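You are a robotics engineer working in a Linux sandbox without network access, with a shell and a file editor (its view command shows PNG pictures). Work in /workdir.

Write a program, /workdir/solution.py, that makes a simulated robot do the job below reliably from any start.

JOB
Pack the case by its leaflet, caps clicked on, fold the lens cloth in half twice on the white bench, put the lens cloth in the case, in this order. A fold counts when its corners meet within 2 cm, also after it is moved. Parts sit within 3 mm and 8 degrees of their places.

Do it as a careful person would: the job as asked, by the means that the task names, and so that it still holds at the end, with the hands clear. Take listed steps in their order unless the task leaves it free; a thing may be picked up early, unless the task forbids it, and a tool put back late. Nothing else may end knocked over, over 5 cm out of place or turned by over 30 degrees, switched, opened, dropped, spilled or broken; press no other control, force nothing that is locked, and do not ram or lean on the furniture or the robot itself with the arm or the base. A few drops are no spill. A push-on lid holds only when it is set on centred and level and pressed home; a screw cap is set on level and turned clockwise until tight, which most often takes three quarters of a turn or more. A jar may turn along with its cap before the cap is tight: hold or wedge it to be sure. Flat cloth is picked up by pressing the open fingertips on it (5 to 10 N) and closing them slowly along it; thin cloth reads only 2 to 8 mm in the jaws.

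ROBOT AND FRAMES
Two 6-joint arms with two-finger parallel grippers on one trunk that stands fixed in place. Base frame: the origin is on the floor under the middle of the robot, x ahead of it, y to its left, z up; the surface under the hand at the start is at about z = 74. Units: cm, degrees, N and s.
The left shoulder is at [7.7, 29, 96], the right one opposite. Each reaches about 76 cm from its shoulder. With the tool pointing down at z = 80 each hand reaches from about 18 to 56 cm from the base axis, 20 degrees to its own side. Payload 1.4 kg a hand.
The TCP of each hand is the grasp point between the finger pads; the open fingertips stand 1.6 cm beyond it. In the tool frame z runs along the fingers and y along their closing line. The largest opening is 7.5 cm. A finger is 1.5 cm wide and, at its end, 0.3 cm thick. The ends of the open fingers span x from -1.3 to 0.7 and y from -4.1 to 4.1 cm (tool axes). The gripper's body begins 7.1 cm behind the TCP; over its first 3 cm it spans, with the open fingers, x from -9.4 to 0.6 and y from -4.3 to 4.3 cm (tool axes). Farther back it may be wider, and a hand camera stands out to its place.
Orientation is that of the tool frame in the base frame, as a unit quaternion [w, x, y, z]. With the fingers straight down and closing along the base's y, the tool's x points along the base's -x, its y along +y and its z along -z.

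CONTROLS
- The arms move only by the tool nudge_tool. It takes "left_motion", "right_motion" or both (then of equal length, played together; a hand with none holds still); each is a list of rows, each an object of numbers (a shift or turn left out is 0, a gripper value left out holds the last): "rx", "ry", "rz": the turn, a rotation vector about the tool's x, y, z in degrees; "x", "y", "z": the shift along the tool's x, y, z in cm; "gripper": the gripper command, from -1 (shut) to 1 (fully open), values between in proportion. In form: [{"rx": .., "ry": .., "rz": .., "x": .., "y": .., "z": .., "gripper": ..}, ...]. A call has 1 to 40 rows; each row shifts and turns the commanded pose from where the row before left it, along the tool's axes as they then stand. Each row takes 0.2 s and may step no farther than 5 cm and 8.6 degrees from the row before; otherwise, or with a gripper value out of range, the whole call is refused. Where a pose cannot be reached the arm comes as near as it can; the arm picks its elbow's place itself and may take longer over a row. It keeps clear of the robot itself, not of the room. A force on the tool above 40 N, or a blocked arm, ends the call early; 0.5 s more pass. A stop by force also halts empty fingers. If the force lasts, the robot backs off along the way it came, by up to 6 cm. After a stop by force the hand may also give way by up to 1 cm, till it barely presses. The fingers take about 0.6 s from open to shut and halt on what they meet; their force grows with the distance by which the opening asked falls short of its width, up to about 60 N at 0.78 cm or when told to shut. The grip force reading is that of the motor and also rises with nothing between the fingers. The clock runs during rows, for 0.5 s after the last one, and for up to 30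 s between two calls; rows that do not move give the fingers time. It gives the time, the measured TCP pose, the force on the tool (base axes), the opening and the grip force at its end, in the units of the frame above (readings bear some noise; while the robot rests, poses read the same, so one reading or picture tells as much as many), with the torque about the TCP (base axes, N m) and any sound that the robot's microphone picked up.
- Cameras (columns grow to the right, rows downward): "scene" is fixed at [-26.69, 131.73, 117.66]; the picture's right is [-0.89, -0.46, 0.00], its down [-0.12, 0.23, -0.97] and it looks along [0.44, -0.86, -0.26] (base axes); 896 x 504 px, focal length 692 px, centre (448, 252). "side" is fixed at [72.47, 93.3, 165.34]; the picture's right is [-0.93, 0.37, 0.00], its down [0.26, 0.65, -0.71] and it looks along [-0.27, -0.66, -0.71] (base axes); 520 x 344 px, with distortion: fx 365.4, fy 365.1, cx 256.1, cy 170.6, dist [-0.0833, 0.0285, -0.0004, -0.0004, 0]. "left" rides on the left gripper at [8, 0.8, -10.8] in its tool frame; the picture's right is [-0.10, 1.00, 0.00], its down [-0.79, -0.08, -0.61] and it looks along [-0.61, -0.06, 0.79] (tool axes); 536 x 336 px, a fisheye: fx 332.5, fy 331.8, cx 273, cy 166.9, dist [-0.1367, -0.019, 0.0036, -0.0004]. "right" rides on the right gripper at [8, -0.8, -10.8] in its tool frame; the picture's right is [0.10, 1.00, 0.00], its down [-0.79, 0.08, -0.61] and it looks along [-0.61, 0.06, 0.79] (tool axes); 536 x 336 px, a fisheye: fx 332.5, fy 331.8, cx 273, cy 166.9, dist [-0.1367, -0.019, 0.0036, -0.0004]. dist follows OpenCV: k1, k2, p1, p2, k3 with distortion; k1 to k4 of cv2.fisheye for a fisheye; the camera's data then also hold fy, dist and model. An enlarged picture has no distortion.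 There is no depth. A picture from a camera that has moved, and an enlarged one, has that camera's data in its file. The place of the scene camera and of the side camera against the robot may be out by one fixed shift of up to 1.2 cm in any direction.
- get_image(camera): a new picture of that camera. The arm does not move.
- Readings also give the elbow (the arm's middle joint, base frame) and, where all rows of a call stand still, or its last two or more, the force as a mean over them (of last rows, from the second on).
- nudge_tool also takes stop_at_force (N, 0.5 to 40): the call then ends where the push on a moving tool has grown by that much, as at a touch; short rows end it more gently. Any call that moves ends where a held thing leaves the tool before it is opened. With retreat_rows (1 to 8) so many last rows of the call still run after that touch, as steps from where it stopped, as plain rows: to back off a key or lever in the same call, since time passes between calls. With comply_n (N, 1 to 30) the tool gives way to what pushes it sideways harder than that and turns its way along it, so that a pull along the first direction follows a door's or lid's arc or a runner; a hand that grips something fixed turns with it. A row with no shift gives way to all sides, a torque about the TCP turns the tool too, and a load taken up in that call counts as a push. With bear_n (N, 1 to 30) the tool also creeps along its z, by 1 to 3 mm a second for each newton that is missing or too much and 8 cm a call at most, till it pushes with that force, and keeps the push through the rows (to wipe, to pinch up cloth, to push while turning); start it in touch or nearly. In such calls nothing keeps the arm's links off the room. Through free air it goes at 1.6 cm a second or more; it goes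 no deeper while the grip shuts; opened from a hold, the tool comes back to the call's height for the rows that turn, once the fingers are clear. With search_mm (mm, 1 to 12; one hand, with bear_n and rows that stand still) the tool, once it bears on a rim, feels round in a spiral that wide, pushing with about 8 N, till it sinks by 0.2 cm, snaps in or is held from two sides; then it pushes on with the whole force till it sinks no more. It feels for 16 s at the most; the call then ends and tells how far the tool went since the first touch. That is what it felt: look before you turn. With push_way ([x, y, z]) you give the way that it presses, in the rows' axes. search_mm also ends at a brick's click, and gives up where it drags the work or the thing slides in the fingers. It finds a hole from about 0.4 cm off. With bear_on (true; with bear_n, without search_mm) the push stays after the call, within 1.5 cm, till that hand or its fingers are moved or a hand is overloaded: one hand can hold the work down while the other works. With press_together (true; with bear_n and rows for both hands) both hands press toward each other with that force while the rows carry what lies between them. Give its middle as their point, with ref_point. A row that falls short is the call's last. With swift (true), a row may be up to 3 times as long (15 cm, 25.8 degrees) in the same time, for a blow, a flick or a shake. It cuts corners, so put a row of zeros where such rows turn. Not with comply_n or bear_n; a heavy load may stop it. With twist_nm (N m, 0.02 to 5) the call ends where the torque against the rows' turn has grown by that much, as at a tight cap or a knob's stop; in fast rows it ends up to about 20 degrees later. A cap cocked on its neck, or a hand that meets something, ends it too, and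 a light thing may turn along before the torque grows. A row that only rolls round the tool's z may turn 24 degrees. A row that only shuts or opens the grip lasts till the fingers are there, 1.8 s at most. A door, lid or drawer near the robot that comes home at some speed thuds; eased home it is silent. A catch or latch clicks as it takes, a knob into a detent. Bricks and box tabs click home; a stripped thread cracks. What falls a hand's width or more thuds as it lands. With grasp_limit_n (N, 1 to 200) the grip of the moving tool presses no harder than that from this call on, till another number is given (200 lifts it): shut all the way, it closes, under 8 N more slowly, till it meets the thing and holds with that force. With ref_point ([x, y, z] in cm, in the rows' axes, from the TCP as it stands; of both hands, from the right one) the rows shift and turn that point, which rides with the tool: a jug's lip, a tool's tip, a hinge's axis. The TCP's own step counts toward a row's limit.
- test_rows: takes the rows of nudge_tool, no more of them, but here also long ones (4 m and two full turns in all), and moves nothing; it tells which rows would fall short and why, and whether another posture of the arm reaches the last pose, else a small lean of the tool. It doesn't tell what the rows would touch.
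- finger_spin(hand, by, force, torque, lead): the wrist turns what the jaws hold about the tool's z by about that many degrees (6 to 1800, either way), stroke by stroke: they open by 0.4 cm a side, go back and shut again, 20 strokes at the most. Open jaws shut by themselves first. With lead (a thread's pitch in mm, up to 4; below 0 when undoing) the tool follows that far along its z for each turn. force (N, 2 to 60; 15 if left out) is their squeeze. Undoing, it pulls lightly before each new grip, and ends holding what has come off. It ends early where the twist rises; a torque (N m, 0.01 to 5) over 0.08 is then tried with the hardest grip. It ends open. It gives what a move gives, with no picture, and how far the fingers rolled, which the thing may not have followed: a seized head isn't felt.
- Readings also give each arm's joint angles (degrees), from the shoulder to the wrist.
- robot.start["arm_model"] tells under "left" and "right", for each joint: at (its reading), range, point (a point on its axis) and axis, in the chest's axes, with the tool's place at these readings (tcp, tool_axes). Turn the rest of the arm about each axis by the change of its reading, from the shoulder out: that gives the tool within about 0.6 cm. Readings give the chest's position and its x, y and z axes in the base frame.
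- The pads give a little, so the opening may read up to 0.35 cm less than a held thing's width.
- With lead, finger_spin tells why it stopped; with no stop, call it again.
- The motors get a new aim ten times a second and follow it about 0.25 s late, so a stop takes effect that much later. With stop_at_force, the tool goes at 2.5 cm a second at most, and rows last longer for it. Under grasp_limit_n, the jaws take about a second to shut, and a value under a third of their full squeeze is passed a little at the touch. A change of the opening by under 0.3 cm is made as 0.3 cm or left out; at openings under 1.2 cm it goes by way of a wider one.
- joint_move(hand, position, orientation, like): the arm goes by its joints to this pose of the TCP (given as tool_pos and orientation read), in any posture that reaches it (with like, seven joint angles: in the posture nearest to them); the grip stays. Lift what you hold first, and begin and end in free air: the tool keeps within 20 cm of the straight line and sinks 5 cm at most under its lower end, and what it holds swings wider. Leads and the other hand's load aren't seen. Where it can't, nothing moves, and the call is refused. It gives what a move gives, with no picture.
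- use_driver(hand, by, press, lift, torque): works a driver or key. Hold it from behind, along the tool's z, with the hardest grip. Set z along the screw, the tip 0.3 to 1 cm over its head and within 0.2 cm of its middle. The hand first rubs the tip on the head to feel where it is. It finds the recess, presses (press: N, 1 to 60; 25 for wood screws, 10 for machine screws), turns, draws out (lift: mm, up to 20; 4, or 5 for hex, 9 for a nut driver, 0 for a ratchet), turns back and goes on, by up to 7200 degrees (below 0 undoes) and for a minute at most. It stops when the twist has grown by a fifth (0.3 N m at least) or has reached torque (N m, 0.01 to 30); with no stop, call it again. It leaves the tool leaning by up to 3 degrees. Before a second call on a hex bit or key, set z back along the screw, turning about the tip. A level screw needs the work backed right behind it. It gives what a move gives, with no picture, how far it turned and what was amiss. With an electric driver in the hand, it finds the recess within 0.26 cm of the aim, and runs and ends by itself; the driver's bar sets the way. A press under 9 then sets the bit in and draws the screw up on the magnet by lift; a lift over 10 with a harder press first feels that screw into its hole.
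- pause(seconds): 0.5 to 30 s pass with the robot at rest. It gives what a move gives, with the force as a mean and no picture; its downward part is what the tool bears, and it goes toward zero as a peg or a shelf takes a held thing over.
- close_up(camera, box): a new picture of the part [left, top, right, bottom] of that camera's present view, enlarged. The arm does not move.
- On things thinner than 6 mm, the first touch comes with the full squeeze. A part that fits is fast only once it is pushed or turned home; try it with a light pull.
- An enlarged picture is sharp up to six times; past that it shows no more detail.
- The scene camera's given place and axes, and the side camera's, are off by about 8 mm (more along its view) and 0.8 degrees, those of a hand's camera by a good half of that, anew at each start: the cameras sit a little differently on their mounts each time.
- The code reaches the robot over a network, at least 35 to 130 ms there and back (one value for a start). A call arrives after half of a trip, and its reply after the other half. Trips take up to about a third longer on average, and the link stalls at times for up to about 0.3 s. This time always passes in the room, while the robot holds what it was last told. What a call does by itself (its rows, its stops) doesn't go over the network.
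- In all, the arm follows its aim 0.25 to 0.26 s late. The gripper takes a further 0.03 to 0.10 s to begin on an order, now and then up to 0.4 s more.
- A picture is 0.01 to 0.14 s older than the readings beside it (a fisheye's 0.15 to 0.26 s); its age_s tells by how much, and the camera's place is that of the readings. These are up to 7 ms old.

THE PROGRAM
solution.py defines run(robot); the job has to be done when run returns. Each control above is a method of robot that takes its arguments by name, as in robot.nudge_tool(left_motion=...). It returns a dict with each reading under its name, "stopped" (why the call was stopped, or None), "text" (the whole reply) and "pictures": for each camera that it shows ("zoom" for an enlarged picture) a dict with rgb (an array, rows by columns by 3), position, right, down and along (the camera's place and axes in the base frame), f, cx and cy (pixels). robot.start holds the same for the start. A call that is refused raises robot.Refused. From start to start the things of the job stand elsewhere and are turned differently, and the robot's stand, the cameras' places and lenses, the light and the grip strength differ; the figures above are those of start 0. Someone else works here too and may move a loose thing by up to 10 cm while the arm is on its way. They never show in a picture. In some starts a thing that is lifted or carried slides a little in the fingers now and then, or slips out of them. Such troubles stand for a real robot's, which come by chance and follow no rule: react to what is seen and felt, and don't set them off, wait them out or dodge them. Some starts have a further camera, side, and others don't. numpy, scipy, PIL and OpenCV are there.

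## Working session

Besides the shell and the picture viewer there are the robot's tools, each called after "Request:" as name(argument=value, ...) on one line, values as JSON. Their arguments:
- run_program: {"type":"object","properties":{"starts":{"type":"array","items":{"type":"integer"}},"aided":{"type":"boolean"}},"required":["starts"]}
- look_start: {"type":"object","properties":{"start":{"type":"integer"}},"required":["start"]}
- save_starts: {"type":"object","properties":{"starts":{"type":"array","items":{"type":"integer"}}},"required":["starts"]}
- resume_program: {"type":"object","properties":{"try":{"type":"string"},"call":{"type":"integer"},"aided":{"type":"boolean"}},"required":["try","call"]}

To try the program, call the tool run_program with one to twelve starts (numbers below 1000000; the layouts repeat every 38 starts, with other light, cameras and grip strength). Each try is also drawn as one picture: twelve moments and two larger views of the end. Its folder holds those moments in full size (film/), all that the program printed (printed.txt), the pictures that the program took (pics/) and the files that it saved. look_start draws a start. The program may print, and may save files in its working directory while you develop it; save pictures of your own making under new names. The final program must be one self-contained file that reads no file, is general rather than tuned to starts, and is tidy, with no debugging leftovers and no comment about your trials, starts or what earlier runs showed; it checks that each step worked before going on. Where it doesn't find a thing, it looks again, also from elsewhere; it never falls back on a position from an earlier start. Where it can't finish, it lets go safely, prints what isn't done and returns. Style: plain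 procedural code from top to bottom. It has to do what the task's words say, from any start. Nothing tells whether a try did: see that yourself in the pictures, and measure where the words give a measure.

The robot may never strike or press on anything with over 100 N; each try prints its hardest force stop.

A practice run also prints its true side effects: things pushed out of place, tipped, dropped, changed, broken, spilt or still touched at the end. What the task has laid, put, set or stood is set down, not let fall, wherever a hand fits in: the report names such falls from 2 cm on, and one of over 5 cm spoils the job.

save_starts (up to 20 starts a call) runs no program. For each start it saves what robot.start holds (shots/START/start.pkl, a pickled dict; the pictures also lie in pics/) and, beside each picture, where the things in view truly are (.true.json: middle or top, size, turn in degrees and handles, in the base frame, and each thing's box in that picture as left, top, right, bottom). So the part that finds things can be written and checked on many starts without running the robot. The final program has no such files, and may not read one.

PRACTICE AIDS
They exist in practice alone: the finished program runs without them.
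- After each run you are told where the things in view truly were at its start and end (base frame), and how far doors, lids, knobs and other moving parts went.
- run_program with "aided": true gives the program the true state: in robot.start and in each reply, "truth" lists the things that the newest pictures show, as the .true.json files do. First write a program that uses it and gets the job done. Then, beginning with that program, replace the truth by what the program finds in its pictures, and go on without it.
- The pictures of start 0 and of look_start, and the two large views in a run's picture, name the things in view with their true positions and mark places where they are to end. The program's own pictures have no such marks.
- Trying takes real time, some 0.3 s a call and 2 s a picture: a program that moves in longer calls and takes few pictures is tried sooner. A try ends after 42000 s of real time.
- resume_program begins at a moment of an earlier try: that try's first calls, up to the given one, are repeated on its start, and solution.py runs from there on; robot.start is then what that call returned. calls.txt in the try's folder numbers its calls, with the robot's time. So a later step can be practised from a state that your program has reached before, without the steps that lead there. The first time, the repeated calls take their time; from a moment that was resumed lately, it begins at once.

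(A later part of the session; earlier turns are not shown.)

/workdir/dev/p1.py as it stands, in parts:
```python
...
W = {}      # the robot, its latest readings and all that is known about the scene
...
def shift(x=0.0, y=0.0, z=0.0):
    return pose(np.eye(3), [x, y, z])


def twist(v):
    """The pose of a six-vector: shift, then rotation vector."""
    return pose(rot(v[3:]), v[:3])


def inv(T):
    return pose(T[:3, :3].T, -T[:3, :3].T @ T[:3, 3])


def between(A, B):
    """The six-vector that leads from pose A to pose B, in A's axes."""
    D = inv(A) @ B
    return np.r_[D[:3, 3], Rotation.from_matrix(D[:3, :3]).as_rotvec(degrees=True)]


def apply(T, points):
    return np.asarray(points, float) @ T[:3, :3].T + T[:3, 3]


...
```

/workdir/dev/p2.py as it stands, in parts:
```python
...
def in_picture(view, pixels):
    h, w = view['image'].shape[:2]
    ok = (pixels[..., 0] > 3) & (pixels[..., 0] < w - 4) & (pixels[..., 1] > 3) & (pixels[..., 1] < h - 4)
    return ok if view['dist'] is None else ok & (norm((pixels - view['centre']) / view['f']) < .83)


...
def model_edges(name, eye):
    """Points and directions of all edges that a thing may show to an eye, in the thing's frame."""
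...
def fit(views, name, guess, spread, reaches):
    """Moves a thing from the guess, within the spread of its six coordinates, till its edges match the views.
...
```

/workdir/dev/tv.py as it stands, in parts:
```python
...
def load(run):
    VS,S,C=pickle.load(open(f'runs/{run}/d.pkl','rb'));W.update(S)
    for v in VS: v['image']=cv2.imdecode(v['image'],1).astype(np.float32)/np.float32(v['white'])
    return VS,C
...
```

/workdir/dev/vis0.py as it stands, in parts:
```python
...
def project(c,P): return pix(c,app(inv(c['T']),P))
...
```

```bash
cd /workdir/dev; cat dbg.py cx.py rx.py y0.py y2.py y3.py x22.py x26.py mock.py mk.sh ed.py
```

```text
import pickle,os,time,traceback,inspect,sys
np.set_printoptions(precision=2,suppress=True,linewidth=180)
LOG=open('log.txt','w');VIEWS=[];CALLS=[]
def log(*a): print(*a,file=LOG,flush=True)
def begin(robot):
    W.update({'robot':robot,'reply':robot.start,'scene':{},'offset':{h:np.zeros(6) for h in SIDE},'drift':{h:np.zeros(3) for h in SIDE},'mount':{h:np.eye(4) for h in SIDE},'command':{},'sag':{h:np.zeros(6) for h in SIDE},'squeeze':{h:200 for h in SIDE},'heard':'','last view':{},'open view':{},'active':None})
def pack_view(v):
    v={k:a for k,a in v.items() if k not in('free','hulls')};v['image']=cv2.imencode('.png',(v['image']*v['white']).round().astype(np.uint8))[1];return v
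def who(k=2): return sys._getframe(k).f_code.co_name
_make_view=make_view
def make_view(*a):
    v=_make_view(*a);v['id']=len(VIEWS);v['scene']=dict(W['scene']);v['n']=len(CALLS);VIEWS.append(pack_view(v));CALLS.append(None);return v
_call=call
def call(tool_name,**a):
    r=_call(tool_name,**a);CALLS.append({k:v for k,v in r.items() if k not in('pictures','truth')})
    extra=[l for l in r['text'].split('\n') if l.strip() and not l.startswith(('left_','right_','chest','time_s','left joints allow','right joints allow','stops so far'))]
    if r['stopped'] or extra: log('   !',len(CALLS),r['stopped'],' '.join(extra)[:200])
    return r
_fit=fit
def fit(views,name,guess,spread,reaches):
    r=_fit(views,name,guess,spread,reaches)
    if who() not in('see_case','align','find_parts'): log(f'   fit v{views[0].get("id")} {name} {r[1]:.2f} {r[2]}',between(guess,r[0]),who(3 if who()=='see_part' else 2))
    return r
_settle=settle
def settle(hand,goal,grip=np.eye(4),*a,**k):
    n=len(CALLS);ok=_settle(hand,goal,grip,*a,**k);log('   settle',ok,len(CALLS)-n,miss_of(hand,goal,grip));return ok
_plan_move=plan_move
def plan_move(name,goal):
    r=_plan_move(name,goal);log(len(CALLS),W['reply']['time_s'],'PLAN',name,r[0],'pitch',heading(r[1])[1].round(),'z',r[1][2,3].round(1),r[2],r[3],'' if r[4] is goal else r[4][:3,3]);return r
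_see_held=see_held
def see_held(hand,name,grip,goal_from):
    g,goal=_see_held(hand,name,grip,goal_from);P=tool_now(hand)@g;log('   held-goal',P[:3,3]-goal[:3,3],'tilt',np.degrees(P[:2,2]),np.degrees(goal[:2,2]),who());return g,goal
_rise_over=rise_over
def rise_over(hand,*a):
    r=_rise_over(hand,*a);log('   rise',round(r,2),'w',opening(hand),W['reply'][hand+'_gripper_force']);return r
def dump():
    pickle.dump((VIEWS,{k:W[k] for k in W if k in('scene','offset','mount','drift','cloth','edge')},CALLS),open('d.pkl','wb'))
import glob
START=int(os.getcwd().split('start')[-1]) if 'start' in os.getcwd() else 0
def save(tag,im): cv2.imwrite(f'z{len(glob.glob("z*.png")):02d}_{tag}.png',im)
def true_cloth(tag=None,pic=False):
    r=W['robot'].get_image(camera='scene');t=[t for t in r.get('truth',[]) if t['name']=='lens cloth']
    if not t: return None
    c=np.array(t[0]['own_corners'])
    if tag: log(tag,c.round(1).tolist(),'open',t[0]['lies_open'],'top',t[0]['top_z'],'gaps',np.array([norm(c[i]-c[i-1]) for i in range(4)]).round(1))
    if pic:
        p=r['pictures']['scene'];e=np.r_[c.mean(0)[:2],79]-p['position'];u=p['cx']+p['f']*(e@p['right'])/(e@p['along']);v=p['cy']+p['f']*(e@p['down'])/(e@p['along']);u=int(np.clip(u,130,766));v=int(np.clip(v,80,424))
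        save(tag,W['robot'].close_up(camera='scene',box=[u-130,v-80,u+130,v+80])['pictures']['zoom']['rgb'][...,::-1])
    return c
def shot(tag,hand):
    v=look(hand);save(tag+hand[0],(v['image']*v['white']).clip(0,255).astype(np.uint8)[:,60:480,::-1]);return v
def topdump(tag,views,outline):
    im,seen=top_view(views);im=(im[...,::-1]*190).clip(0,255).astype(np.uint8);c=outline.mean(0);i,j=int((c[0]-10)/CELL),int((c[1]+55)/CELL)
    im=np.pad(im,((90,90),(90,90),(0,0)))[i+20:i+160,j+20:j+160][::-1,::-1];save(tag,cv2.resize(im,None,fx=2,fy=2))
    R=rectangle(outline);log(tag,'rect',R[0],np.array(R[1:]),len(views))
def spread(tag,pic=False):
    c=true_cloth(None if not pic else tag,pic);d=norm(c[:,None]-c[None]);log('  ',tag,'adj',np.array([d[i,i-1] for i in range(4)]).round(1),'diag',round(d[0,2],1),round(d[1,3],1),'mean',c.mean(0).round(1));return c
def resume(robot,run):
    begin(robot);_,S,_=pickle.load(open(f'/workdir/runs/{run}/d.pkl','rb'));W.update(S);W['front']=W['scene']['case'][0,3]-28.3
    for h in SIDE: anchor(h,read_pose(h))
    for h in SIDE:
        W['open view'][h]=look(h)
def state(tag,hands=SIDE,pic=False):
    true_cloth(tag,pic);log('   tips',*[fingertips(h) for h in hands],*[opening(h) for h in hands],*[np.array(W['reply'][h+'_wrist_force']) for h in hands])
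def note(tag): pass
FR={};H=['left']
def uv(tag,pic=False):
    r=true_cloth();c=r[:,:2]-FR['o'];d=norm(r[:,None]-r[None])
    if pic: scenepic(tag,(r.mean(0)+fingertips(H[0]))/2)
    t=fingertips(H[0]);log(f'{tag:8s} u',(c@FR['u']).round(1),'v',(c@FR['v']).round(1),'z',(r[:,2]-74).round(1),'max',d.max().round(1),'w',opening(H[0]),'tip',np.r_[(t[:2]-FR['o'])@np.c_[FR['u'],FR['v']],t[2]-74].round(1));return r
def scenepic(tag,at,cam=None,half=(110,95)):
    cam=cam or ('side' if 'side' in W['robot'].start.get('pictures',{}) and 0 else 'scene')
    p=W['robot'].get_image(camera=cam)['pictures'][cam];e=at-p['position'];u=p['cx']+p['f']*(e@p['right'])/(e@p['along']);v=p['cy']+p['f']*(e@p['down'])/(e@p['along']);h,w=p['rgb'].shape[:2];a,b=half;u=int(np.clip(u,a,w-a));v=int(np.clip(v,b,h-b))
    save(tag,W['robot'].close_up(camera=cam,box=[u-a,v-b,u+a,v+b])['pictures']['zoom']['rgb'][...,::-1])
def zoom(tag,r=7,back=2,hand=None):
    hand=hand or H[0];v=look(hand);z=close_look(v,apply(tool_now(hand),[back,0,1.0]),r);save(tag,(z['image']*z['white']).clip(0,255).astype(np.uint8)[...,::-1])
def touch(hand,down,force):
    glide(hand,shift(z=1.2)@down,1.5);settle(hand,shift(z=1.2)@down,within=(.2,.2,.4,.7,.7,3));glide(hand,shift(z=-.2)@down,.4);bear_down(hand,force);W['squeeze'][hand]=200
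def sweep(hand,C,widths,offsets):
    return send({hand:[joints_for(hand,shift(*o)@C) for o in offsets]},widths)
FR={};H=['right'];V={};MOCK=os.getcwd().startswith('/tmp/mock')
def uv(tag,pic=False):
    r=true_cloth()
    if r is None: log(tag,'no truth');return
    c=r[:,:2]-r[:,:2].mean(0);d=norm(r[:,None]-r[None]);u=FR['u'];v=FR['v']
    if FR.get('follow'): u=unit(fingertips(W['active'])[:2]-r[:,:2].mean(0));v=np.array([-u[1],u[0]]);tag+=' %4d'%bearing(u)
    if pic: scenepic(tag,r.mean(0)+[0,0,5 if r[:,2].mean()>76 else 2],half=(90,80))
    log(f'{tag:12s} u',(c@u).round(1),'v',(c@v).round(1),'z',(r[:,2]-74).round(1),'max',d.max().round(1) if d.max()<15 else np.array([d[0,3],d[1,2]]).round(1),'w',opening('left'),opening('right'),len(CALLS));return r
def note(tag):
    if type(tag)==tuple:
        if tag[0] in('fold','drag','cost') or tag[0]=='pair' and tag[1]>6: log(*tag)
    elif 'u' in FR:
        if tag in('pinched','step15','rel','nipped','dragged','left'): uv(tag)
        if tag=='pinched' and FR.get('second'): zoom('E',7,0,'left')
        if tag=='nipped': zoom('O',8,0,W['active'])
def vary(downs): return downs
def packet(P,tag,hand='left'):
    o,views=see_cloth(hand,P);Q=rectangle(o,P[1]);topdump(tag,views,o)
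    return P if MOCK else Q
TR={}
def tc():
    c=true_cloth()
    return c if c is None or OPT.get('axis',90) else c[[3,0,1,2]]
def st(tag,pic=False):
    r=tc() if 'o' in FR else None
    if r is None: return
    M=np.c_[FR['u'],FR['v']];c=(r[:,:2]-FR['o'])@M;d=norm(r[:,None]-r[None])
    tp=[np.r_[(fingertips(h)[:2]-FR['o'])@M,fingertips(h)[2]-74].round(1) for h in SIDE]
    log(f'{tag:7s} u',c[:,0].round(1),'v',c[:,1].round(1),'z',(r[:,2]-74).round(1),'max',d.max().round(1),'w',opening('left'),opening('right'),*tp,len(CALLS))
    if pic: scenepic(tag,r.mean(0)+[-4,-6,2],half=(85,50))
    return r
def frame2():
    c=tc()
    if c is None: return
    c=c[:,:2];u=unit(c[0]+c[3]-c[1]-c[2]);FR.update(u=u,v=direction(bearing(u)+90),o=c[2],k=2);log('o',c[2],bearing(u));st('strip')
def note(tag):
    if type(tag)==tuple:
        if tag[0] in('fold','drag','aim','cost') or tag[0]=='pair' and tag[1]>6: log(*tag)
    elif tag.endswith('2') or tag in('nipped','left'):
        r=st(tag,tag in FR.get('pics',()))
        if tag in('rel2','left') and r is not None:
            c=(r[:,:2]-r[:,:2].mean(0))@np.c_[FR['u'],FR['v']];print(tag,'u',c[:,0].round(1),'v',c[:,1].round(1),'max',norm(r[:,None]-r[None]).max().round(1))
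    elif tag=='rel':
        c=tc()
        if c is None: return
        U=unit((c[1]+c[2]-c[0]-c[3])[:2]);u,v=c[:,:2]@U,c[:,:2]@direction(bearing(U)-90)
        print('fold 1 gap %.1f %.1f shear %.1f %.1f'%(v[0]-v[3],v[1]-v[2],u[0]-u[3],u[1]-u[2]))
def run(robot):
    begin(robot)
    try:
        views=survey();o,whole=cloth_outline(views);W['front']=find_front(views)
        for name in ORDER:
            if MOCK: W['scene'][name]=goal_of(name)
            else: pack(name)
        dump();log('PACKED call',len(CALLS))
        W['floor']=floor_map(1.5);P=rectangle(o)
        for attempt in range(4):
            o,views=see_cloth('left',P);P=rectangle(o)
            if attempt==3 or not bring_near(P): break
        true_cloth('flat');end,line=plan_strip(P);FR.update(u=direction(line+180),v=direction(line+90))
        Q=packet(fold(P,dict(left=1.2,right=1.2),end,line,1),'strip');dump();log('STRIP call',len(CALLS),Q)
        FR.update(u=direction(0),v=direction(90),second=1)
        Q=packet(fold(Q,dict(left=.6,right=1.2),*plan_packet(Q),-1),'packet');dump();log('PACKET call',len(CALLS),Q)
        FR['follow']=1
        Q=stow(Q,Q[1]+45);packet(Q,'bay','right');true_cloth('end');park('right')
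    except Exception: log(traceback.format_exc());print('FAILED',traceback.format_exc()[-100:])
    dump()


def run(robot):
    begin(robot);OPT.update(VAR.get(START,{}));print(VAR.get(START));ROLL['left']=OPT.get('roll',ROLL['left'])
    try:
        views=survey();o,_=cloth_outline(views);W['front']=find_front(views)
        W['floor']=floor_map(1.5);P=rectangle(o,OPT.get('axis',90))
        for attempt in range(4):
            o,views=see_cloth('left',P);P=rectangle(o,OPT.get('axis',90))
            if attempt==3 or not bring_near(P): break
        dump();log('FLAT call',len(CALLS),P)
        Q=packet(fold_first(P),'strip');dump();log('STRIP call',len(CALLS),Q);frame2();FR['pics']=('rel2',)
        Q=fold_second(Q);dump();log('PACKET call',len(CALLS),Q)
    except Exception: log(traceback.format_exc());print('FAILED',traceback.format_exc()[-100:])
    dump()


VAR={k:dict(axis=0) for k in(0,403,388,391,385,410,460)}
"""kinematic stand-in for the robot, to catch crashes offline: python3 mock.py layout [file]"""
import sys,os,pickle,time,numpy as np,cv2
os.chdir('/workdir');sys.path.insert(0,'dev')
from lay import truth
M={};exec(open('dev/p1.py').read()+open('dev/p2.py').read(),M);globals().update({k:v for k,v in M.items() if k[0]!='_'})
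NAMES={'polish tin':'tin','eye loupe':'loupe','lens brush':'brush','dust blower':'blower','swab tube':'swab tube','lens cleaner':'cleaner','cleaner cap':'cleaner cap','swab cap':'swab cap','polish cap':'tin cap','blue case':'case'}
class Robot:
    class Refused(Exception): pass
    def __init__(s,lay):
        s.T=truth(lay);s.scene={NAMES[n]:shift(t['centre'][0],t['centre'][1],74) for n,t in s.T.items() if n in NAMES}
        s.cmd={h:tool([30.6,12.9*SIDE[h],95.9]) for h in SIDE};s.q={h:joints_for(h,s.cmd[h]) for h in SIDE};s.w={h:7.5 for h in SIDE};s.t=0;s.held={};s.n=0
        s.start=s.reply();s.start['truth']=list(s.T.values())
    def reply(s,text=''):
        r={'stopped':None,'text':text,'time_s':s.t}
        for h in SIDE:
            T=forward(h,s.q[h]);r.update({h+'_tool_pos':T[:3,3],h+'_orientation':np.roll(Rotation.from_matrix(T[:3,:3]).as_quat(),1),h+'_width':s.w[h],h+'_joint angles':np.insert(s.q[h],2,0),h+'_wrist_force':np.zeros(3),h+'_gripper_force':0,h+'_moment':np.zeros(3)})
        return r
    def floor(s,n,P):
        c=apply(inv(s.scene['case']),P[:3,3])
        if n+' cap' not in SHAPE and n not in POCKET:
            b={'tin cap':'tin','swab cap':'swab tube','cleaner cap':'cleaner'}[n]
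            if norm(s.scene[b][:2,3]-P[:2,3])<1: return s.scene[b][2,3]+{'tin':2.4,'swab tube':5.9,'cleaner':6.0}[b]
        if (abs(c[:2])<CASE_HALF).all(): return 74+(CASE_FLOOR if n in POCKET and norm(c[:2]-POCKET[n][:2])<.3 else FOAM_TOP)
        return 74
    def step(s,h,g=None):
        q=joints_for(h,s.cmd[h])
        if not np.isfinite(q).all(): print('MOCK unreachable',h,s.cmd[h][:3,3]);return
        d=np.array([.15,.9,.3,.45,.45,.4]);q=q-[0,-.15,0,0,0,0];s.q[h]=np.clip(np.clip(s.q[h],q-d,q+d),*LIMITS.T);T=forward(h,s.q[h])
        if h in s.held:
            n,G=s.held[h];P=T@G;f=s.floor(n,P)
            if P[2,3]<f:
                T=shift(0,0,f-P[2,3])@T;s.q[h]=joints_for(h,T)
            s.scene[n]=T@G
        z=apply(T,[.7,0,1.6])[2]
        if z<74.1: T=shift(0,0,74.1-z)@T;s.q[h]=joints_for(h,T)
        if g is not None:
            w=(g+1)*3.75;s.w[h]=max(w,.2*(z<74.5))
            for n in SHAPE:
                p=apply(inv(s.scene[n]),apply(T,[0,0,.8]));R=SHAPE[n][:,1].max()
                if norm(p[:2])<1.2 and -.3<p[2]<SHAPE[n][:,0].max()+.3 and (h not in s.held or s.held[h][0]==n):
                    if w<2*R:
                        s.w[h]=2*R-.1
                        if h not in s.held: G=inv(T)@s.scene[n];G[1,3]=0;s.held[h]=(n,G)
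                    elif h in s.held: del s.held[h];P=s.scene[n];s.scene[n]=shift(P[0,3],P[1,3],s.floor(n,P))
    def nudge_tool(s,left_motion=None,right_motion=None,**k):
        s.n+=1
        for h,rows in (('left',left_motion),('right',right_motion)):
            assert rows is None or 0<len(rows)<=40
            for r in rows or []:
                v=np.array([r.get(a,0) for a in ('x','y','z','rx','ry','rz')]);assert norm(v[:3])<=5 and norm(v[3:])<=8.6,v
                s.cmd[h]=s.cmd[h]@twist(v);s.step(h,r.get('gripper'));s.t+=.2
        s.t+=.6;return s.reply('heard: snap' if any('cap' in n and s.scene[n][2,3]<s.floor(n,s.scene[n])+.02 and s.scene[n][2,3]>76 for n,_ in s.held.values()) else '')
    def pause(s,seconds): s.t+=seconds;return s.reply()
    def joint_move(s,hand,position,orientation):
        s.cmd[hand]=pose(Rotation.from_quat(np.roll(orientation,-1)).as_matrix(),position);s.step(hand);s.t+=1;return s.reply()
    def cam(s,h):
        z=unit(np.array([-.61,-.06*SIDE[h],.79]));x=unit(np.cross([-.79,-.08*SIDE[h],-.61],z));T=forward(h,s.q[h])
        return {'tool':T,'camera':T@pose(np.array([x,np.cross(z,x),z]).T,[8,.8*SIDE[h],-10.8]),'opening':s.w[h],'f':np.array([332.5,332.5]),'centre':np.array([273,167.]),'dist':np.array([-.1367,-.019,.0036,-.0004]),'image':np.zeros((336,536,3))}
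    def draw(s,v):
        v['hulls']=[ConvexHull([[x,k*(v['opening']/2+y),z] for z,xs,ys in ((1.55,(.65,-.8),(0,.3)),(-7.1,(.7,-9.4),(0,2.2))) for x in xs for y in ys]).equations for k in (1,-1)]
        h,w=v['image'].shape[:2];U=np.mgrid[:h,:w][::-1].reshape(2,-1).T.astype(float);i,c=expect(v,U,s.scene)
        d=rays(v,U);o=v['camera'][:3,3];P=o+d*((74-o[2])/d[:,2:]);C=np.array(s.T['lens cloth']['corners'])[:,:2]
        ins=np.array([np.cross(C[j]-C[j-1],P[:,:2]-C[j-1]) for j in range(4)]);c[(i==-1)&((ins>0).all(0)|(ins<0).all(0))]=COLOUR['cloth']
        c[(i==-1)&(P[:,0]<s.scene['case'][0,3]-31)]=(.3,.6,.8);c[i==-2]=.22
        T=v['camera'];p={'rgb':cv2.GaussianBlur((c.reshape(h,w,3)*170+np.random.randn(h,w,3)*3).clip(0,255),(0,0),.7).astype(np.uint8),'position':T[:3,3],'right':T[:3,0],'down':T[:3,1],'along':T[:3,2],'f':v['f'][0],'cx':v['centre'][0],'cy':v['centre'][1]}
        if v['dist'] is not None: p.update(model='fisheye',dist=v['dist'],fy=v['f'][1])
        return p
    def get_image(s,camera): return {'pictures':{camera:s.draw(s.cam(camera))} if camera in SIDE else {camera:s.draw(s.cam('left'))},'truth':[s.T['lens cloth']]}
    def close_up(s,camera,box):
        if camera not in SIDE: return {'pictures':{'zoom':s.draw(s.cam('left'))}}
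        v=s.cam(camera);assert 0<=box[0]<box[2]<=536 and 0<=box[1]<box[3]<=336,box
        z=rays(v,np.array([(box[0]+box[2])/2,(box[1]+box[3])/2]));x=unit(np.cross(v['camera'][:3,1],z));v['camera'][:3,:3]=np.array([x,np.cross(z,x),z]).T
        v.update(dist=None,f=np.full(2,332.*300/(box[2]-box[0])),centre=np.full(2,150.),image=np.zeros((300,300,3)));return {'pictures':{'zoom':s.draw(v)}}
if __name__=='__main__':
    import warnings;warnings.simplefilter('ignore',DeprecationWarning)
    src=open('solution.py').read();os.makedirs('/tmp/mock',exist_ok=True)
    for lay in sys.argv[1:]:
        os.chdir('/workdir');R=Robot(int(lay));os.chdir('/tmp/mock');G={};exec(compile(src,'/workdir/solution.py','exec'),G);t0=time.time();G['run'](R)
        print('MOCK',lay,'done',R.n,'calls',round(R.t),'s sim',round(time.time()-t0),'s real')
#!/bin/bash
cd /workdir/dev; cat "$@" > /workdir/solution.py; python3 -m py_compile /workdir/solution.py
import sys
class F:
    def __init__(s,p): s.p='/workdir/dev/'+p;s.t=open(s.p).read()
    def rep(s,a,b):
        assert s.t.count(a)==1,(s.t.count(a),a)
        s.t=s.t.replace(a,b);open(s.p,'w').write(s.t);return s
    def fn(s,name,new):
        a=s.t.index('def %s('%name);b=s.t.find('\n\n\n',a);b=len(s.t) if b<0 else b
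        s.t=s.t[:a]+new.strip('\n')+(s.t[b:] or '\n');open(s.p,'w').write(s.t)
    def add(s,new): s.t=s.t.rstrip('\n')+'\n\n\n'+new.strip('\n')+'\n\n\n';open(s.p,'w').write(s.t)
```

```bash
cd /workdir; ls runs | tail -30 | tr '\n' ' '; ls runs/044_start4 | head; grep -n "PLAN cleaner " -A32 runs/044_start4/log.txt | cut -c1-170 | head -60; cat dev/tv.py
```

```text
071_start270 071_start308 072_start258 073_start258 074_start271 074_start274 074_start277 074_start289 074_start296 074_start309 074_start312 074_start315 074_start327 074_start334 074_start346 074_start384 075_start258 076_start258 077_start347 077_start350 077_start353 077_start365 077_start372 077_start385 077_start388 077_start391 077_start403 077_start410 077_start422 077_start460 calls.txt
d.pkl
film.png
log.txt
printed.txt
solution.py
115:238 254.1 PLAN cleaner right pitch 20.0 z 6.1 50.0 20.0 
116-   fit v79 cleaner 0.84 568 [-0.08  0.08  0.03 -0.    0.    0.  ] pick
117-   settle True 0 [-0.1  -0.04 -0.23 -0.27  0.13 -0.05]
118-   fit v81 cleaner 0.84 581 [-0.08  0.06  0.06 -0.    0.   -0.  ] pick
119-   settle True 0 [ 0.1   0.01  0.04 -0.07 -0.59  0.21]
120-   fit v83 cleaner 0.83 493 [ 0.21 -0.03  0.03 -0.25  1.16  0.  ] pick
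121-   fit v85 cleaner 0.35 208 [ 0.01  0.    0.01 -0.01  0.25 -0.  ] see_held
122-   fit v85 cleaner 0.40 226 [-0.28 -0.05  0.91  0.02 -6.29  0.  ] see_held
123-Traceback (most recent call last):
124-  File "solution.py", line 1764, in run
125-    else: pack(name)
126-          ~~~~^^^^^^
127-  File "solution.py", line 1198, in pack
128-    grip, goal = insert(hand, name, grip, end_yaw)
129-                 ~~~~~~^^^^^^^^^^^^^^^^^^^^^^^^^^^
130-  File "solution.py", line 1140, in insert
131-    grip, goal = see_held(hand, name, grip, goal_of)
132-                 ~~~~~~~~^^^^^^^^^^^^^^^^^^^^^^^^^^^
133-  File "solution.py", line 1690, in see_held
134-    g,goal=_see_held(hand,name,grip,goal_from);P=tool_now(hand)@g;log('   held-goal',P[:3,3]-goal[:3,3],'tilt',np.degrees(P[:2,2]),np.degrees(goal[:2,2]),who());retur
135-           ~~~~~~~~~^^^^^^^^^^^^^^^^^^^^^^^^^^
136-  File "solution.py", line 1107, in see_held
137-    raise Trouble('the %s is not seen in the fingers' % name)
138-<run_path>.Trouble: the cleaner is not seen in the fingers
139-
"""rectified views: python3 dev/tv.py run cx,cy half n0:n1 [z]"""
import sys,os,pickle;os.chdir('/workdir')
exec(''.join(open(f'dev/p{i}.py').read() for i in range(1,9)))
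note=lambda *a:None
np.set_printoptions(precision=2,suppress=True,linewidth=200)
def load(run):
    VS,S,C=pickle.load(open(f'runs/{run}/d.pkl','rb'));W.update(S)
    for v in VS: v['image']=cv2.imdecode(v['image'],1).astype(np.float32)/np.float32(v['white'])
    return VS,C
def rect_view(v,c,half,z=74.2,s=10):
    xs=c[0]+np.arange(half[0],-half[0],-1/s);ys=c[1]+np.arange(half[1],-half[1],-1/s);P=grid_points(xs,ys,z);px=project(v,P)
    im=(sample(v['image'],px)*in_picture(v,px)[:,None]).reshape(len(xs),len(ys),3);im=np.ascontiguousarray((im[...,::-1]*200).clip(0,255).astype(np.uint8))
    def at(p): return (int((c[1]+half[1]-p[1])*s),int((c[0]+half[0]-p[0])*s))
    for k in range(-40,80,5):
        cv2.line(im,at((k,c[1]+half[1])),at((k,c[1]+half[1]-.6)),(0,0,255));cv2.line(im,at((c[0]+half[0],k)),at((c[0]+half[0]-.6,k)),(0,0,255))
    cv2.drawMarker(im,at((v['tool']@TIP)[:2,3]),(255,0,0),0,10);cv2.putText(im,f"{v['hand']} {v['n']}",(4,22),0,.45,(0,0,255))
    return im
if __name__=='__main__':
    ims=[]
    for a in sys.argv[1:]:
        run,c,ns=a.split(':');VS,C=load(run);c=np.array(eval(c));n0,n1=eval(ns)
        for v in VS:
            if n0<=v['n']<=n1 and v['dist'] is not None: ims.append(rect_view(v,c,(18,12)));print(v['n'],v['hand'],v['camera'][:3,3],(v['tool']@TIP)[:3,3])
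    cv2.imwrite('v/a.png',np.hstack(ims))
```

```bash
cd /workdir/dev; ls *.py | tr '\n' ' ' | cut -c1-1500; cat > vw.py <<'EOF'
"""python3 vw.py H run:id,id,... ... -> v/a.png (views side by side, rows of 4)"""
from tv import *
def bgr(v): return np.ascontiguousarray((v['image'][...,::-1]*190).clip(0,255).astype(np.uint8))
def overlay(v,name,T,im=None,col=(0,0,255)):
    im=bgr(v) if im is None else im
    e=model_edges(name,apply(inv(T),v['camera'][:3,3]));px=project(v,apply(T,e[:,:3]))
    for u,w in px[in_picture(v,px)]: cv2.circle(im,(int(u),int(w)),1 if im.shape[0]>400 else 0,col,-1)
    return im
def sheet(ims,H=300,width=1500,path='v/a.png'):
    ims=[cv2.resize(i,(int(i.shape[1]*H/i.shape[0]),H),interpolation=cv2.INTER_AREA) for i in ims];rows=[[]]
    for i in ims:
        if sum(j.shape[1] for j in rows[-1])+i.shape[1]>width: rows.append([])
        rows[-1].append(i)
    rows=[np.hstack(r) for r in rows];w=max(r.shape[1] for r in rows)
    cv2.imwrite(path,np.vstack([np.pad(r,((0,0),(0,w-r.shape[1]),(0,0))) for r in rows]))
if __name__=='__main__':
    ims=[]
    for a in sys.argv[2:]:
        run,ids=a.split(':');VS,C=load(run)
        for i in eval('['+ids+']'):
            im=bgr(VS[i]);cv2.putText(im,f"{i} n{VS[i]['n']}",(4,30),0,im.shape[0]/500,(0,0,255),2);ims.append(im)
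    sheet(ims,int(sys.argv[1]))
EOF
python3 vw.py 300 044_start4:83,84,85,86; grep -n "PLAN cleaner cap" -A40 ../runs/044_start11/log.txt | cut -c1-130 | head -44
```

```text
c0.py cn.py cr.py cx.py dbg.py e1.py e2.py e3.py e4.py e5.py ed.py fl.py fs.py g1.py g2.py k1.py lay.py lib0.py mock.py mont.py off.py p1.py p2.py p3.py p4.py p5.py p6.py p7.py p7_v4.py p7_v5.py p7_v6.py p8.py p8_old.py p8_sfold.py p8_v2.py p8_v3.py p8_v4.py p8_v5.py p8_v6.py p8_v7.py r1.py r2.py rx.py summ.py sv.py t1.py t10.py t11.py t12.py t13.py t14.py t15.py t16.py t17.py t18.py t19.py t2.py t20.py t21.py t22.py t23.py t24.py t25.py t26.py t27.py t28.py t29.py t3.py t30.py t31.py t32.py t33.py t34.py t35.py t36.py t4.py t40.py t41.py t42.py t5.py t50.py t51.py t52.py t53.py t6.py t60.py t61.py t62.py t63.py t64.py t7.py t70.py t71.py t72.py t73.py t74.py t75.py t76.py t8.py t9.py tv.py vis0.py x1.py x10.py x11.py x12.py x13.py x14.py x15.py x16.py x17.py x18.py x19.py x2.py x20.py x21.py x22.py x23.py x24.py x25.py x26.py x27.py x28.py x29.py x3.py x30.py x4.py x5.py x6.py x7.py x8.py x9.py y0.py y1.py y2.py y3.py zv.py 
172:289 306.6 PLAN cleaner cap right pitch 20.0 z 3.1 40.0 10.0 
173-   fit v123 cleaner cap 0.95 231 [-0.18  0.01 -0.01  0.   -0.   -0.  ] pick
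174-   settle True 0 [ 0.05 -0.17 -0.1  -0.25  0.02  0.12]
175-   fit v125 cleaner cap 0.90 251 [ 0.02 -0.11  0.07  0.   -0.   -0.  ] pick
176-   settle True 0 [ 0.   -0.02  0.04 -0.08 -0.05 -0.08]
177-   fit v127 cleaner cap 1.00 205 [ 0.24  0.08 -0.09  1.14 -3.33  0.  ] pick
178-   fit v129 cleaner cap 0.62 114 [-0.   -0.03  0.01  0.04 -0.17 -0.  ] see_held
179-   fit v129 cleaner cap 0.79 146 [  0.07   0.05   0.39  -0.22 -13.27  -0.01] see_held
180-   fit v129 case 0.49 98 [-0.52 -0.23 -0.27  0.38  0.12 -0.2 ] see_held
181-   fit v129 cleaner 0.72 259 [-0.02 -0.01  0.01 -0.01  0.67  0.  ] see_held
182-   held-goal [-1.06  0.    2.01] tilt [-8.92 -1.05] [ 0.79 -0.38] insert
183-   rise 2.01 w 2.82 14.7
184-   settle False 3 [ 0.36  0.11  0.91 -2.19  9.91  0.09]
185-   settle False 8 [ 0.05  0.02  0.02 -2.22 10.37 -0.15]
186-   fit v131 cleaner cap 0.60 113 [-0.07 -0.01 -0.04 -0.02 -1.03 -0.  ] see_held
187-   fit v131 cleaner cap 0.82 122 [ -0.29   0.01   1.    -0.05 -11.16   0.  ] see_held
188-   fit v131 case 0.73 135 [ 0.02 -0.23  0.25  0.24 -0.21 -0.03] see_held
189-   fit v131 cleaner 0.56 190 [ 0.    0.01  0.   -0.09  0.36  0.  ] see_held
190-   held-goal [-0.99 -0.16  1.81] tilt [-20.86  -4.04] [ 0.15 -0.15] insert
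191-   rise 1.81 w 2.79 13.4
192-   settle False 3 [ 0.96  0.24  1.04 -4.48 21.34 -0.2 ]
193-   ! 322 None heard: snap
194-   settle False 8 [ 0.41  0.09 -0.53 -4.94 22.4   3.87]
195-   fit v133 cleaner cap 0.73 78 [ 0.07  0.    0.03 -0.02  1.11 -0.  ] see_held
196-   fit v133 cleaner cap 0.71 73 [ 0.07 -0.01 -0.09  0.01  4.19 -0.  ] see_held
197-   fit v133 case 0.70 111 [-0.35 -0.33  0.06 -0.11  0.03  0.06] see_held
198-   fit v133 cleaner 0.44 136 [ 0.02 -0.01  0.   -0.35  0.38  0.  ] see_held
199-   held-goal [-5.09 -0.89 -1.14] tilt [-8.39 -2.49] [0.03 0.11] click_on
200-   fit v135 cleaner cap 0.74 75 [ 0.06  0.01  0.03 -0.02  0.95 -0.  ] see_held
201-   fit v135 cleaner cap 0.71 70 [ 0.12 -0.02 -0.04  0.04  2.65 -0.  ] see_held
202-   fit v135 case 0.75 122 [-0.07 -0.29  0.39 -0.01 -0.39  0.01] see_held
203-   fit v135 cleaner 0.43 128 [ 0.   -0.   -0.    0.62  0.53 -0.  ] see_held
204-   held-goal [-4.86 -0.79 -1.15] tilt [-9.77 -2.92] [-0.39  0.01] click_on
205-PACKED call 340
206-Traceback (most recent call last):
207-  File "solution.py", line 1768, in run
208-    o,views=see_cloth('left',P);P=rectangle(o)
209-            ~~~~~~~~~^^^^^^^^^^
210-  File "solution.py", line 1279, in see_cloth
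211-    use(hand)
212-    ~~~^^^^^^
```

View /workdir/v/a.png

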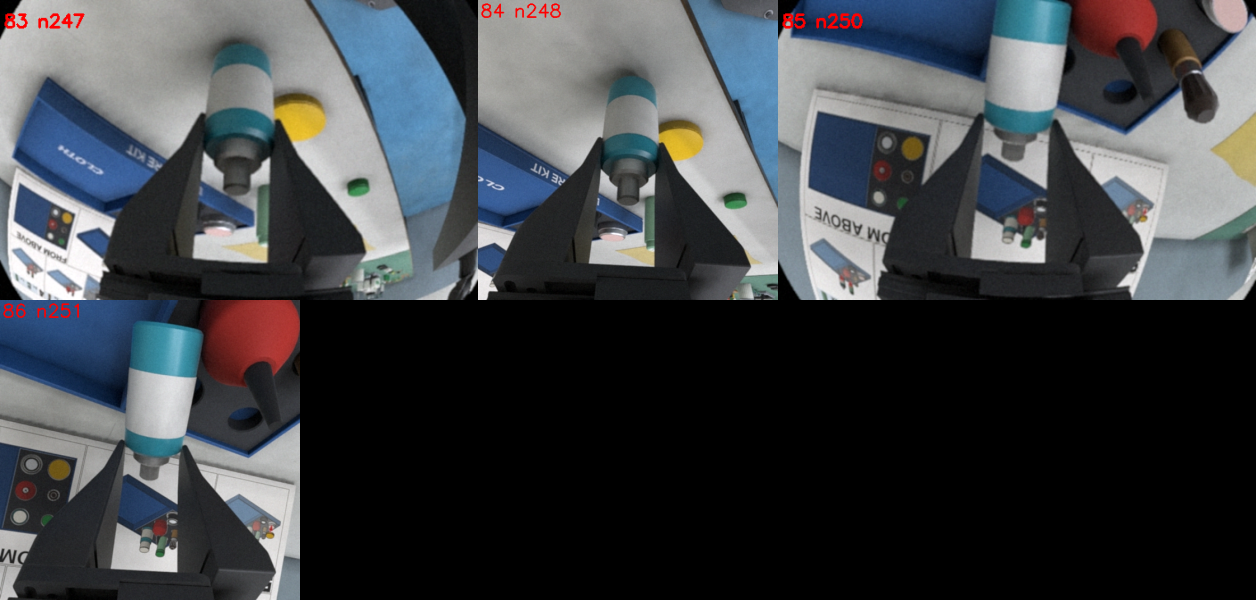

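```bash
cd /workdir/dev; python3 vw.py 330 044_start11:128,130,132,134; python3 - <<'EOF'
from tv import *
VS,C=load('044_start4')
for i in range(244,252):
    if C[i]: print(i,C[i]['time_s'],np.array(C[i]['right_tool_pos']),C[i]['right_width'],C[i]['right_gripper_force'],C[i]['right_wrist_force'])
views=VS[85:87];W['scene']=views[0]['scene'];G=W['scene']['cleaner'];T=views[0]['tool']
for a in range(-60,61,10):
    piv=T@shift(0,0,1.0);g=piv@twist([0,0,0,0,a,0])@inv(piv)@G
    r=fit(views,'cleaner',g,[.5,.1,.8,.5,6,.001],(1,.6,.3,.15,.1));print(a,round(r[1],2),r[2],between(G,r[0]), apply(inv(r[0]),piv[:3,3]),apply(inv(G),piv[:3,3]))
EOF
```

```text
244 261.4 [ 29.41 -26.33  80.88] 5.4 0.1 [1.0, 0.0, 1.4]
245 263.8 [ 29.26 -26.41  80.7 ] 3.28 16.7 [-0.7, 0.5, 0.9]
246 265.2 [ 29.05 -26.47  81.87] 3.28 17.2 [-0.3, 1.1, -3.2]
249 270.3 [ 58.84 -14.04  83.97] 3.28 16.6 [-4.4, -3.2, 2.0]
-60 0.47 133 [  3.7   -0.07   3.42  -0.29 -58.81  -0.83] [-0.64 -0.02  4.2 ] [-0.22 -0.04  5.05]
-50 0.41 126 [  3.53  -0.07   2.69  -0.08 -51.85  -0.6 ] [-0.46 -0.    4.41] [-0.22 -0.04  5.05]
-40 0.4 176 [  3.16   0.14   1.6   -0.65 -42.3   -0.69] [-0.18 -0.25  4.83] [-0.22 -0.04  5.05]
-30 0.43 226 [  0.92  -0.07   1.31  -0.31 -26.76  -0.45] [0.66 0.01 3.85] [-0.22 -0.04  5.05]
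-20 0.5 278 [ -0.27  -0.05   1.69  -0.57 -19.9   -0.35] [ 1.19 -0.02  3.14] [-0.22 -0.04  5.05]
-10 0.43 250 [ -0.51  -0.02   1.34  -0.11 -12.79  -0.13] [ 1.1  -0.03  3.56] [-0.22 -0.04  5.05]
0 0.4 236 [-1.58 -0.03  0.92  0.12  3.52  0.  ] [ 1.1  -0.    4.21] [-0.22 -0.04  5.05]
10 0.52 320 [-3.52  0.08  1.29  0.01 15.89  0.14] [ 2.14 -0.12  4.52] [-0.22 -0.04  5.05]
20 0.51 254 [-4.11  0.    0.48 -0.06 39.66  0.26] [ 0.08 -0.06  5.99] [-0.22 -0.04  5.05]
30 0.58 290 [-4.33  0.04  0.7   0.09 39.98  0.39] [ 0.35 -0.09  5.97] [-0.22 -0.04  5.05]
40 0.63 294 [-4.84  0.08  1.01  0.67 45.71  0.31] [ 0.33 -0.07  6.13] [-0.22 -0.04  5.05]
50 0.36 139 [-5.04  0.06  2.38  0.5  63.3   0.5 ] [-0.23 -0.08  5.5 ] [-0.22 -0.04  5.05]
60 0.38 152 [-4.74  0.02  2.98  0.44 71.2   0.65] [-0.51 -0.06  4.95] [-0.22 -0.04  5.05]Traceback (most recent call last):
  File "/workdir/dev/vw.py", line 19, in <module>
    run,ids=a.split(':');VS,C=load(run)
                              ~~~~^^^^^
  File "/workdir/dev/tv.py", line 7, in load
    VS,S,C=pickle.load(open(f'runs/{run}/d.pkl','rb'));W.update(S)
                       ~~~~^^^^^^^^^^^^^^^^^^^^^^^^^^
FileNotFoundError: [Errno 2] No such file or directory: 'runs/044_start11/d.pkl'
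```

View /workdir/v/a.png

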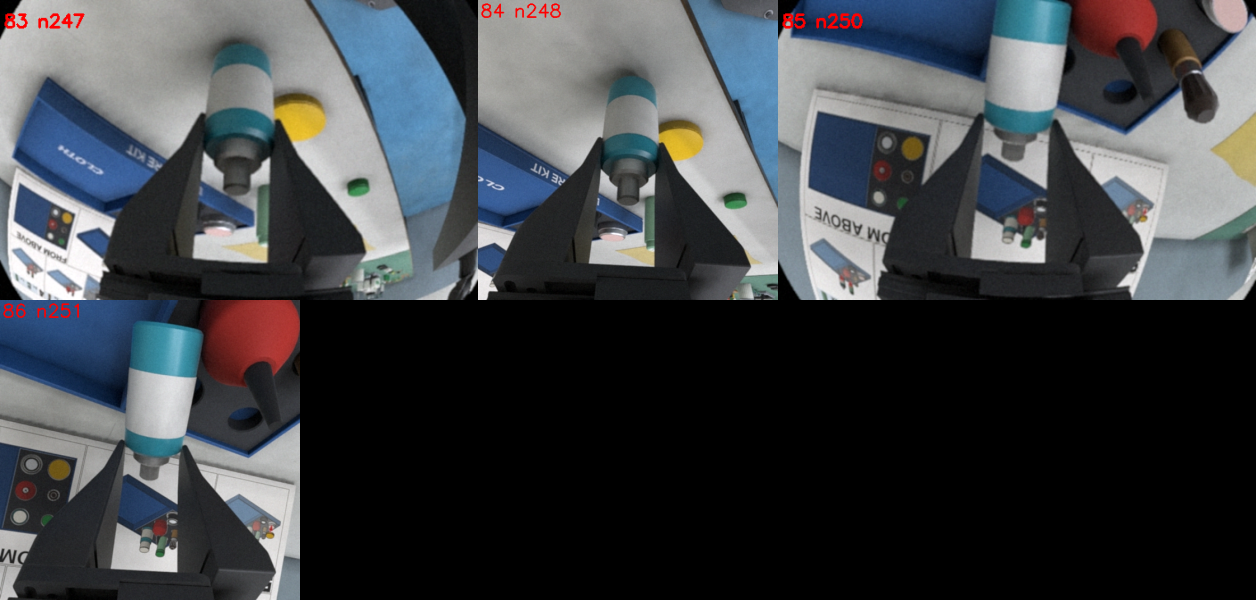

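```bash
cd /workdir; ls runs/044_start11; ls runs/044_start11/pics 2>/dev/null| tail -22 | tr '\n' ' '; ls runs/077_start347 | tr '\n' ' '; du -sh runs; df -h . | tail -1; sed -n 248,252p runs/044_start4/calls.txt | cut -c1-300; cat runs/044_start4/printed.txt | cut -c1-300 | tail -20
```

```text
calls.txt
film.png
log.txt
printed.txt
solution.py
calls.txt d.pkl film film.png log.txt pics printed.txt solution.py z00_strip.png z01_rel2.png 3.3G	runs
/dev/vda        252G  4.9G   77G   7% /
248 265.2 s get_image
249 265.4 s close_up
250 270.3 s nudge_tool
251 270.4 s get_image
252 270.5 s close_up
FAILED e %s is not seen in the fingers' % name)
<run_path>.Trouble: the cleaner is not seen in the fingers
```

```bash
cd /workdir; python3 - <<'EOF'
import json,glob
f=sorted(glob.glob('shots/4/pics/*scene*.true.json'))[0]
for t in json.load(open(f)) if isinstance(json.load(open(f)),list) else json.load(open(f))['things']:
    print(str(t)[:330])
EOF
cat dev/x22.py | head -3 >/dev/null; python3 - <<'EOF'
import pickle
_,_,C=pickle.load(open('/workdir/runs/044_start4/d.pkl','rb'))
print(C[249]['text'])
EOF
```

```text
{'name': 'polish tin', 'centre': [31.2, -34.3, 75.6], 'size': [4.6, 4.6, 3.2], 'yaw': -82.0, 'tilt': 0, 'foot_top_z': [74.0, 77.2], 'box': [338, 352, 373, 391]}
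{'name': 'eye loupe', 'centre': [37.9, -22.4, 75.8], 'size': [4.2, 4.2, 3.6], 'yaw': -93.0, 'tilt': 0, 'foot_top_z': [74.0, 77.6], 'box': [336, 295, 363, 329]}
{'name': 'lens brush', 'centre': [37.7, -28.2, 77.8], 'size': [2.3, 2.3, 7.6], 'yaw': 51.0, 'tilt': 0, 'foot_top_z': [74.0, 81.6], 'box': [360, 294, 379, 344]}
{'name': 'dust blower', 'centre': [34.0, -43.2, 78.6], 'size': [4.5, 4.5, 9.2], 'yaw': 106.0, 'tilt': 0, 'foot_top_z': [74.0, 83.2], 'box': [394, 348, 430, 416]}
{'name': 'swab tube', 'centre': [38.0, -8.8, 77.5], 'size': [2.6, 2.6, 6.9], 'yaw': -84.0, 'tilt': 0, 'foot_top_z': [74.0, 80.9], 'box': [295, 244, 315, 287]}
{'name': 'lens cleaner', 'centre': [29.7, -26.4, 78.1], 'size': [3.4, 3.4, 8.2], 'yaw': -116.0, 'tilt': 0, 'foot_top_z': [74.0, 82.2], 'box': [300, 306, 329, 363]}
{'name': 'cleaner cap', 'centre': [36.3, -3.0, 75.3], 'size': [2.9, 2.9, 2.6], 'yaw': 171.0, 'tilt': 0, 'foot_top_z': [74.0, 76.6], 'box': [271, 256, 290, 276]}
{'name': 'swab cap', 'centre': [28.4, -4.0, 74.7], 'size': [2.8, 2.8, 1.4], 'yaw': -64.0, 'tilt': 0, 'foot_top_z': [74.0, 75.4], 'box': [229, 280, 248, 296]}
{'name': 'polish cap', 'centre': [29.4, -19.3, 74.6], 'size': [4.8, 4.8, 1.2], 'yaw': -78.0, 'tilt': 0, 'foot_top_z': [74.0, 75.2], 'box': [274, 318, 302, 343]}
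{'name': 'lens cloth', 'centre': [47.6, 25.7, 74.0], 'corners': [[61.6, 39.5, 74.1], [33.2, 40.5, 74.1], [32.8, 12.4, 74.1], [61.1, 11.4, 74.1]], 'top_z': 74.2, 'own_corners': [[33.2, 40.5, 74.1], [32.8, 12.4, 74.1], [61.1, 11.4, 74.1], [61.6, 39.5, 74.1]], 'lies_open': 1.0, 'box': [169, 162, 358, 243]}
{'name': 'white bench', 'top': [59.0, -1.5, 74.0], 'size': [119.0, 68.0], 'yaw': -90.0}
{'name': 'case', 'top': [53.0, -25.9, 74.5], 'size': [18.4, 18.4], 'yaw': -90.0}
{'name': 'blue case', 'centre': [53.0, -19.5, 75.2], 'size': [32.2, 19.4, 2.4], 'yaw': -90.0, 'tilt': 0, 'foot_top_z': [74.0, 76.4], 'box': [317, 215, 530, 348]}
time_s: 270.3
left_tool_pos: [24.18, 47.3, 100.06]
left_orientation: [0.021, -0.291, 0.956, 0.015]
left_wrist_force: [-1.9, -2.1, -1.7]
left_moment: [0.06, -0.04, -0.02]
left_width: 4.52
left_gripper_force: 0.2
left_joint angles: [-41.8, 2.4, 0.0, 97.1, 77.6, 90.5, -8.0]
left_elbow: [8.29, 32.09, 122.39]
right_tool_pos: [58.84, -14.04, 83.97]
right_orientation: [0.215, -0.175, 0.96, 0.038]
right_wrist_force: [-4.4, -3.2, 2.0]
right_moment: [-0.04, 0.06, 0.11]
right_width: 3.28
right_gripper_force: 16.6
right_joint angles: [16.6, 56.1, 0.0, 54.9, 43.9, 88.4, -3.7]
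right_elbow: [28.89, -23.19, 110.7]
right joints allow a turn about the tool's z of: [120.0, -120.0]
chest position: [-0.01, -0.0, 95.99]
chest axes: [[1.0, 0.0, 0.0], [0.0, 1.0, 0.0], [0.0, 0.0, 1.0]]
```

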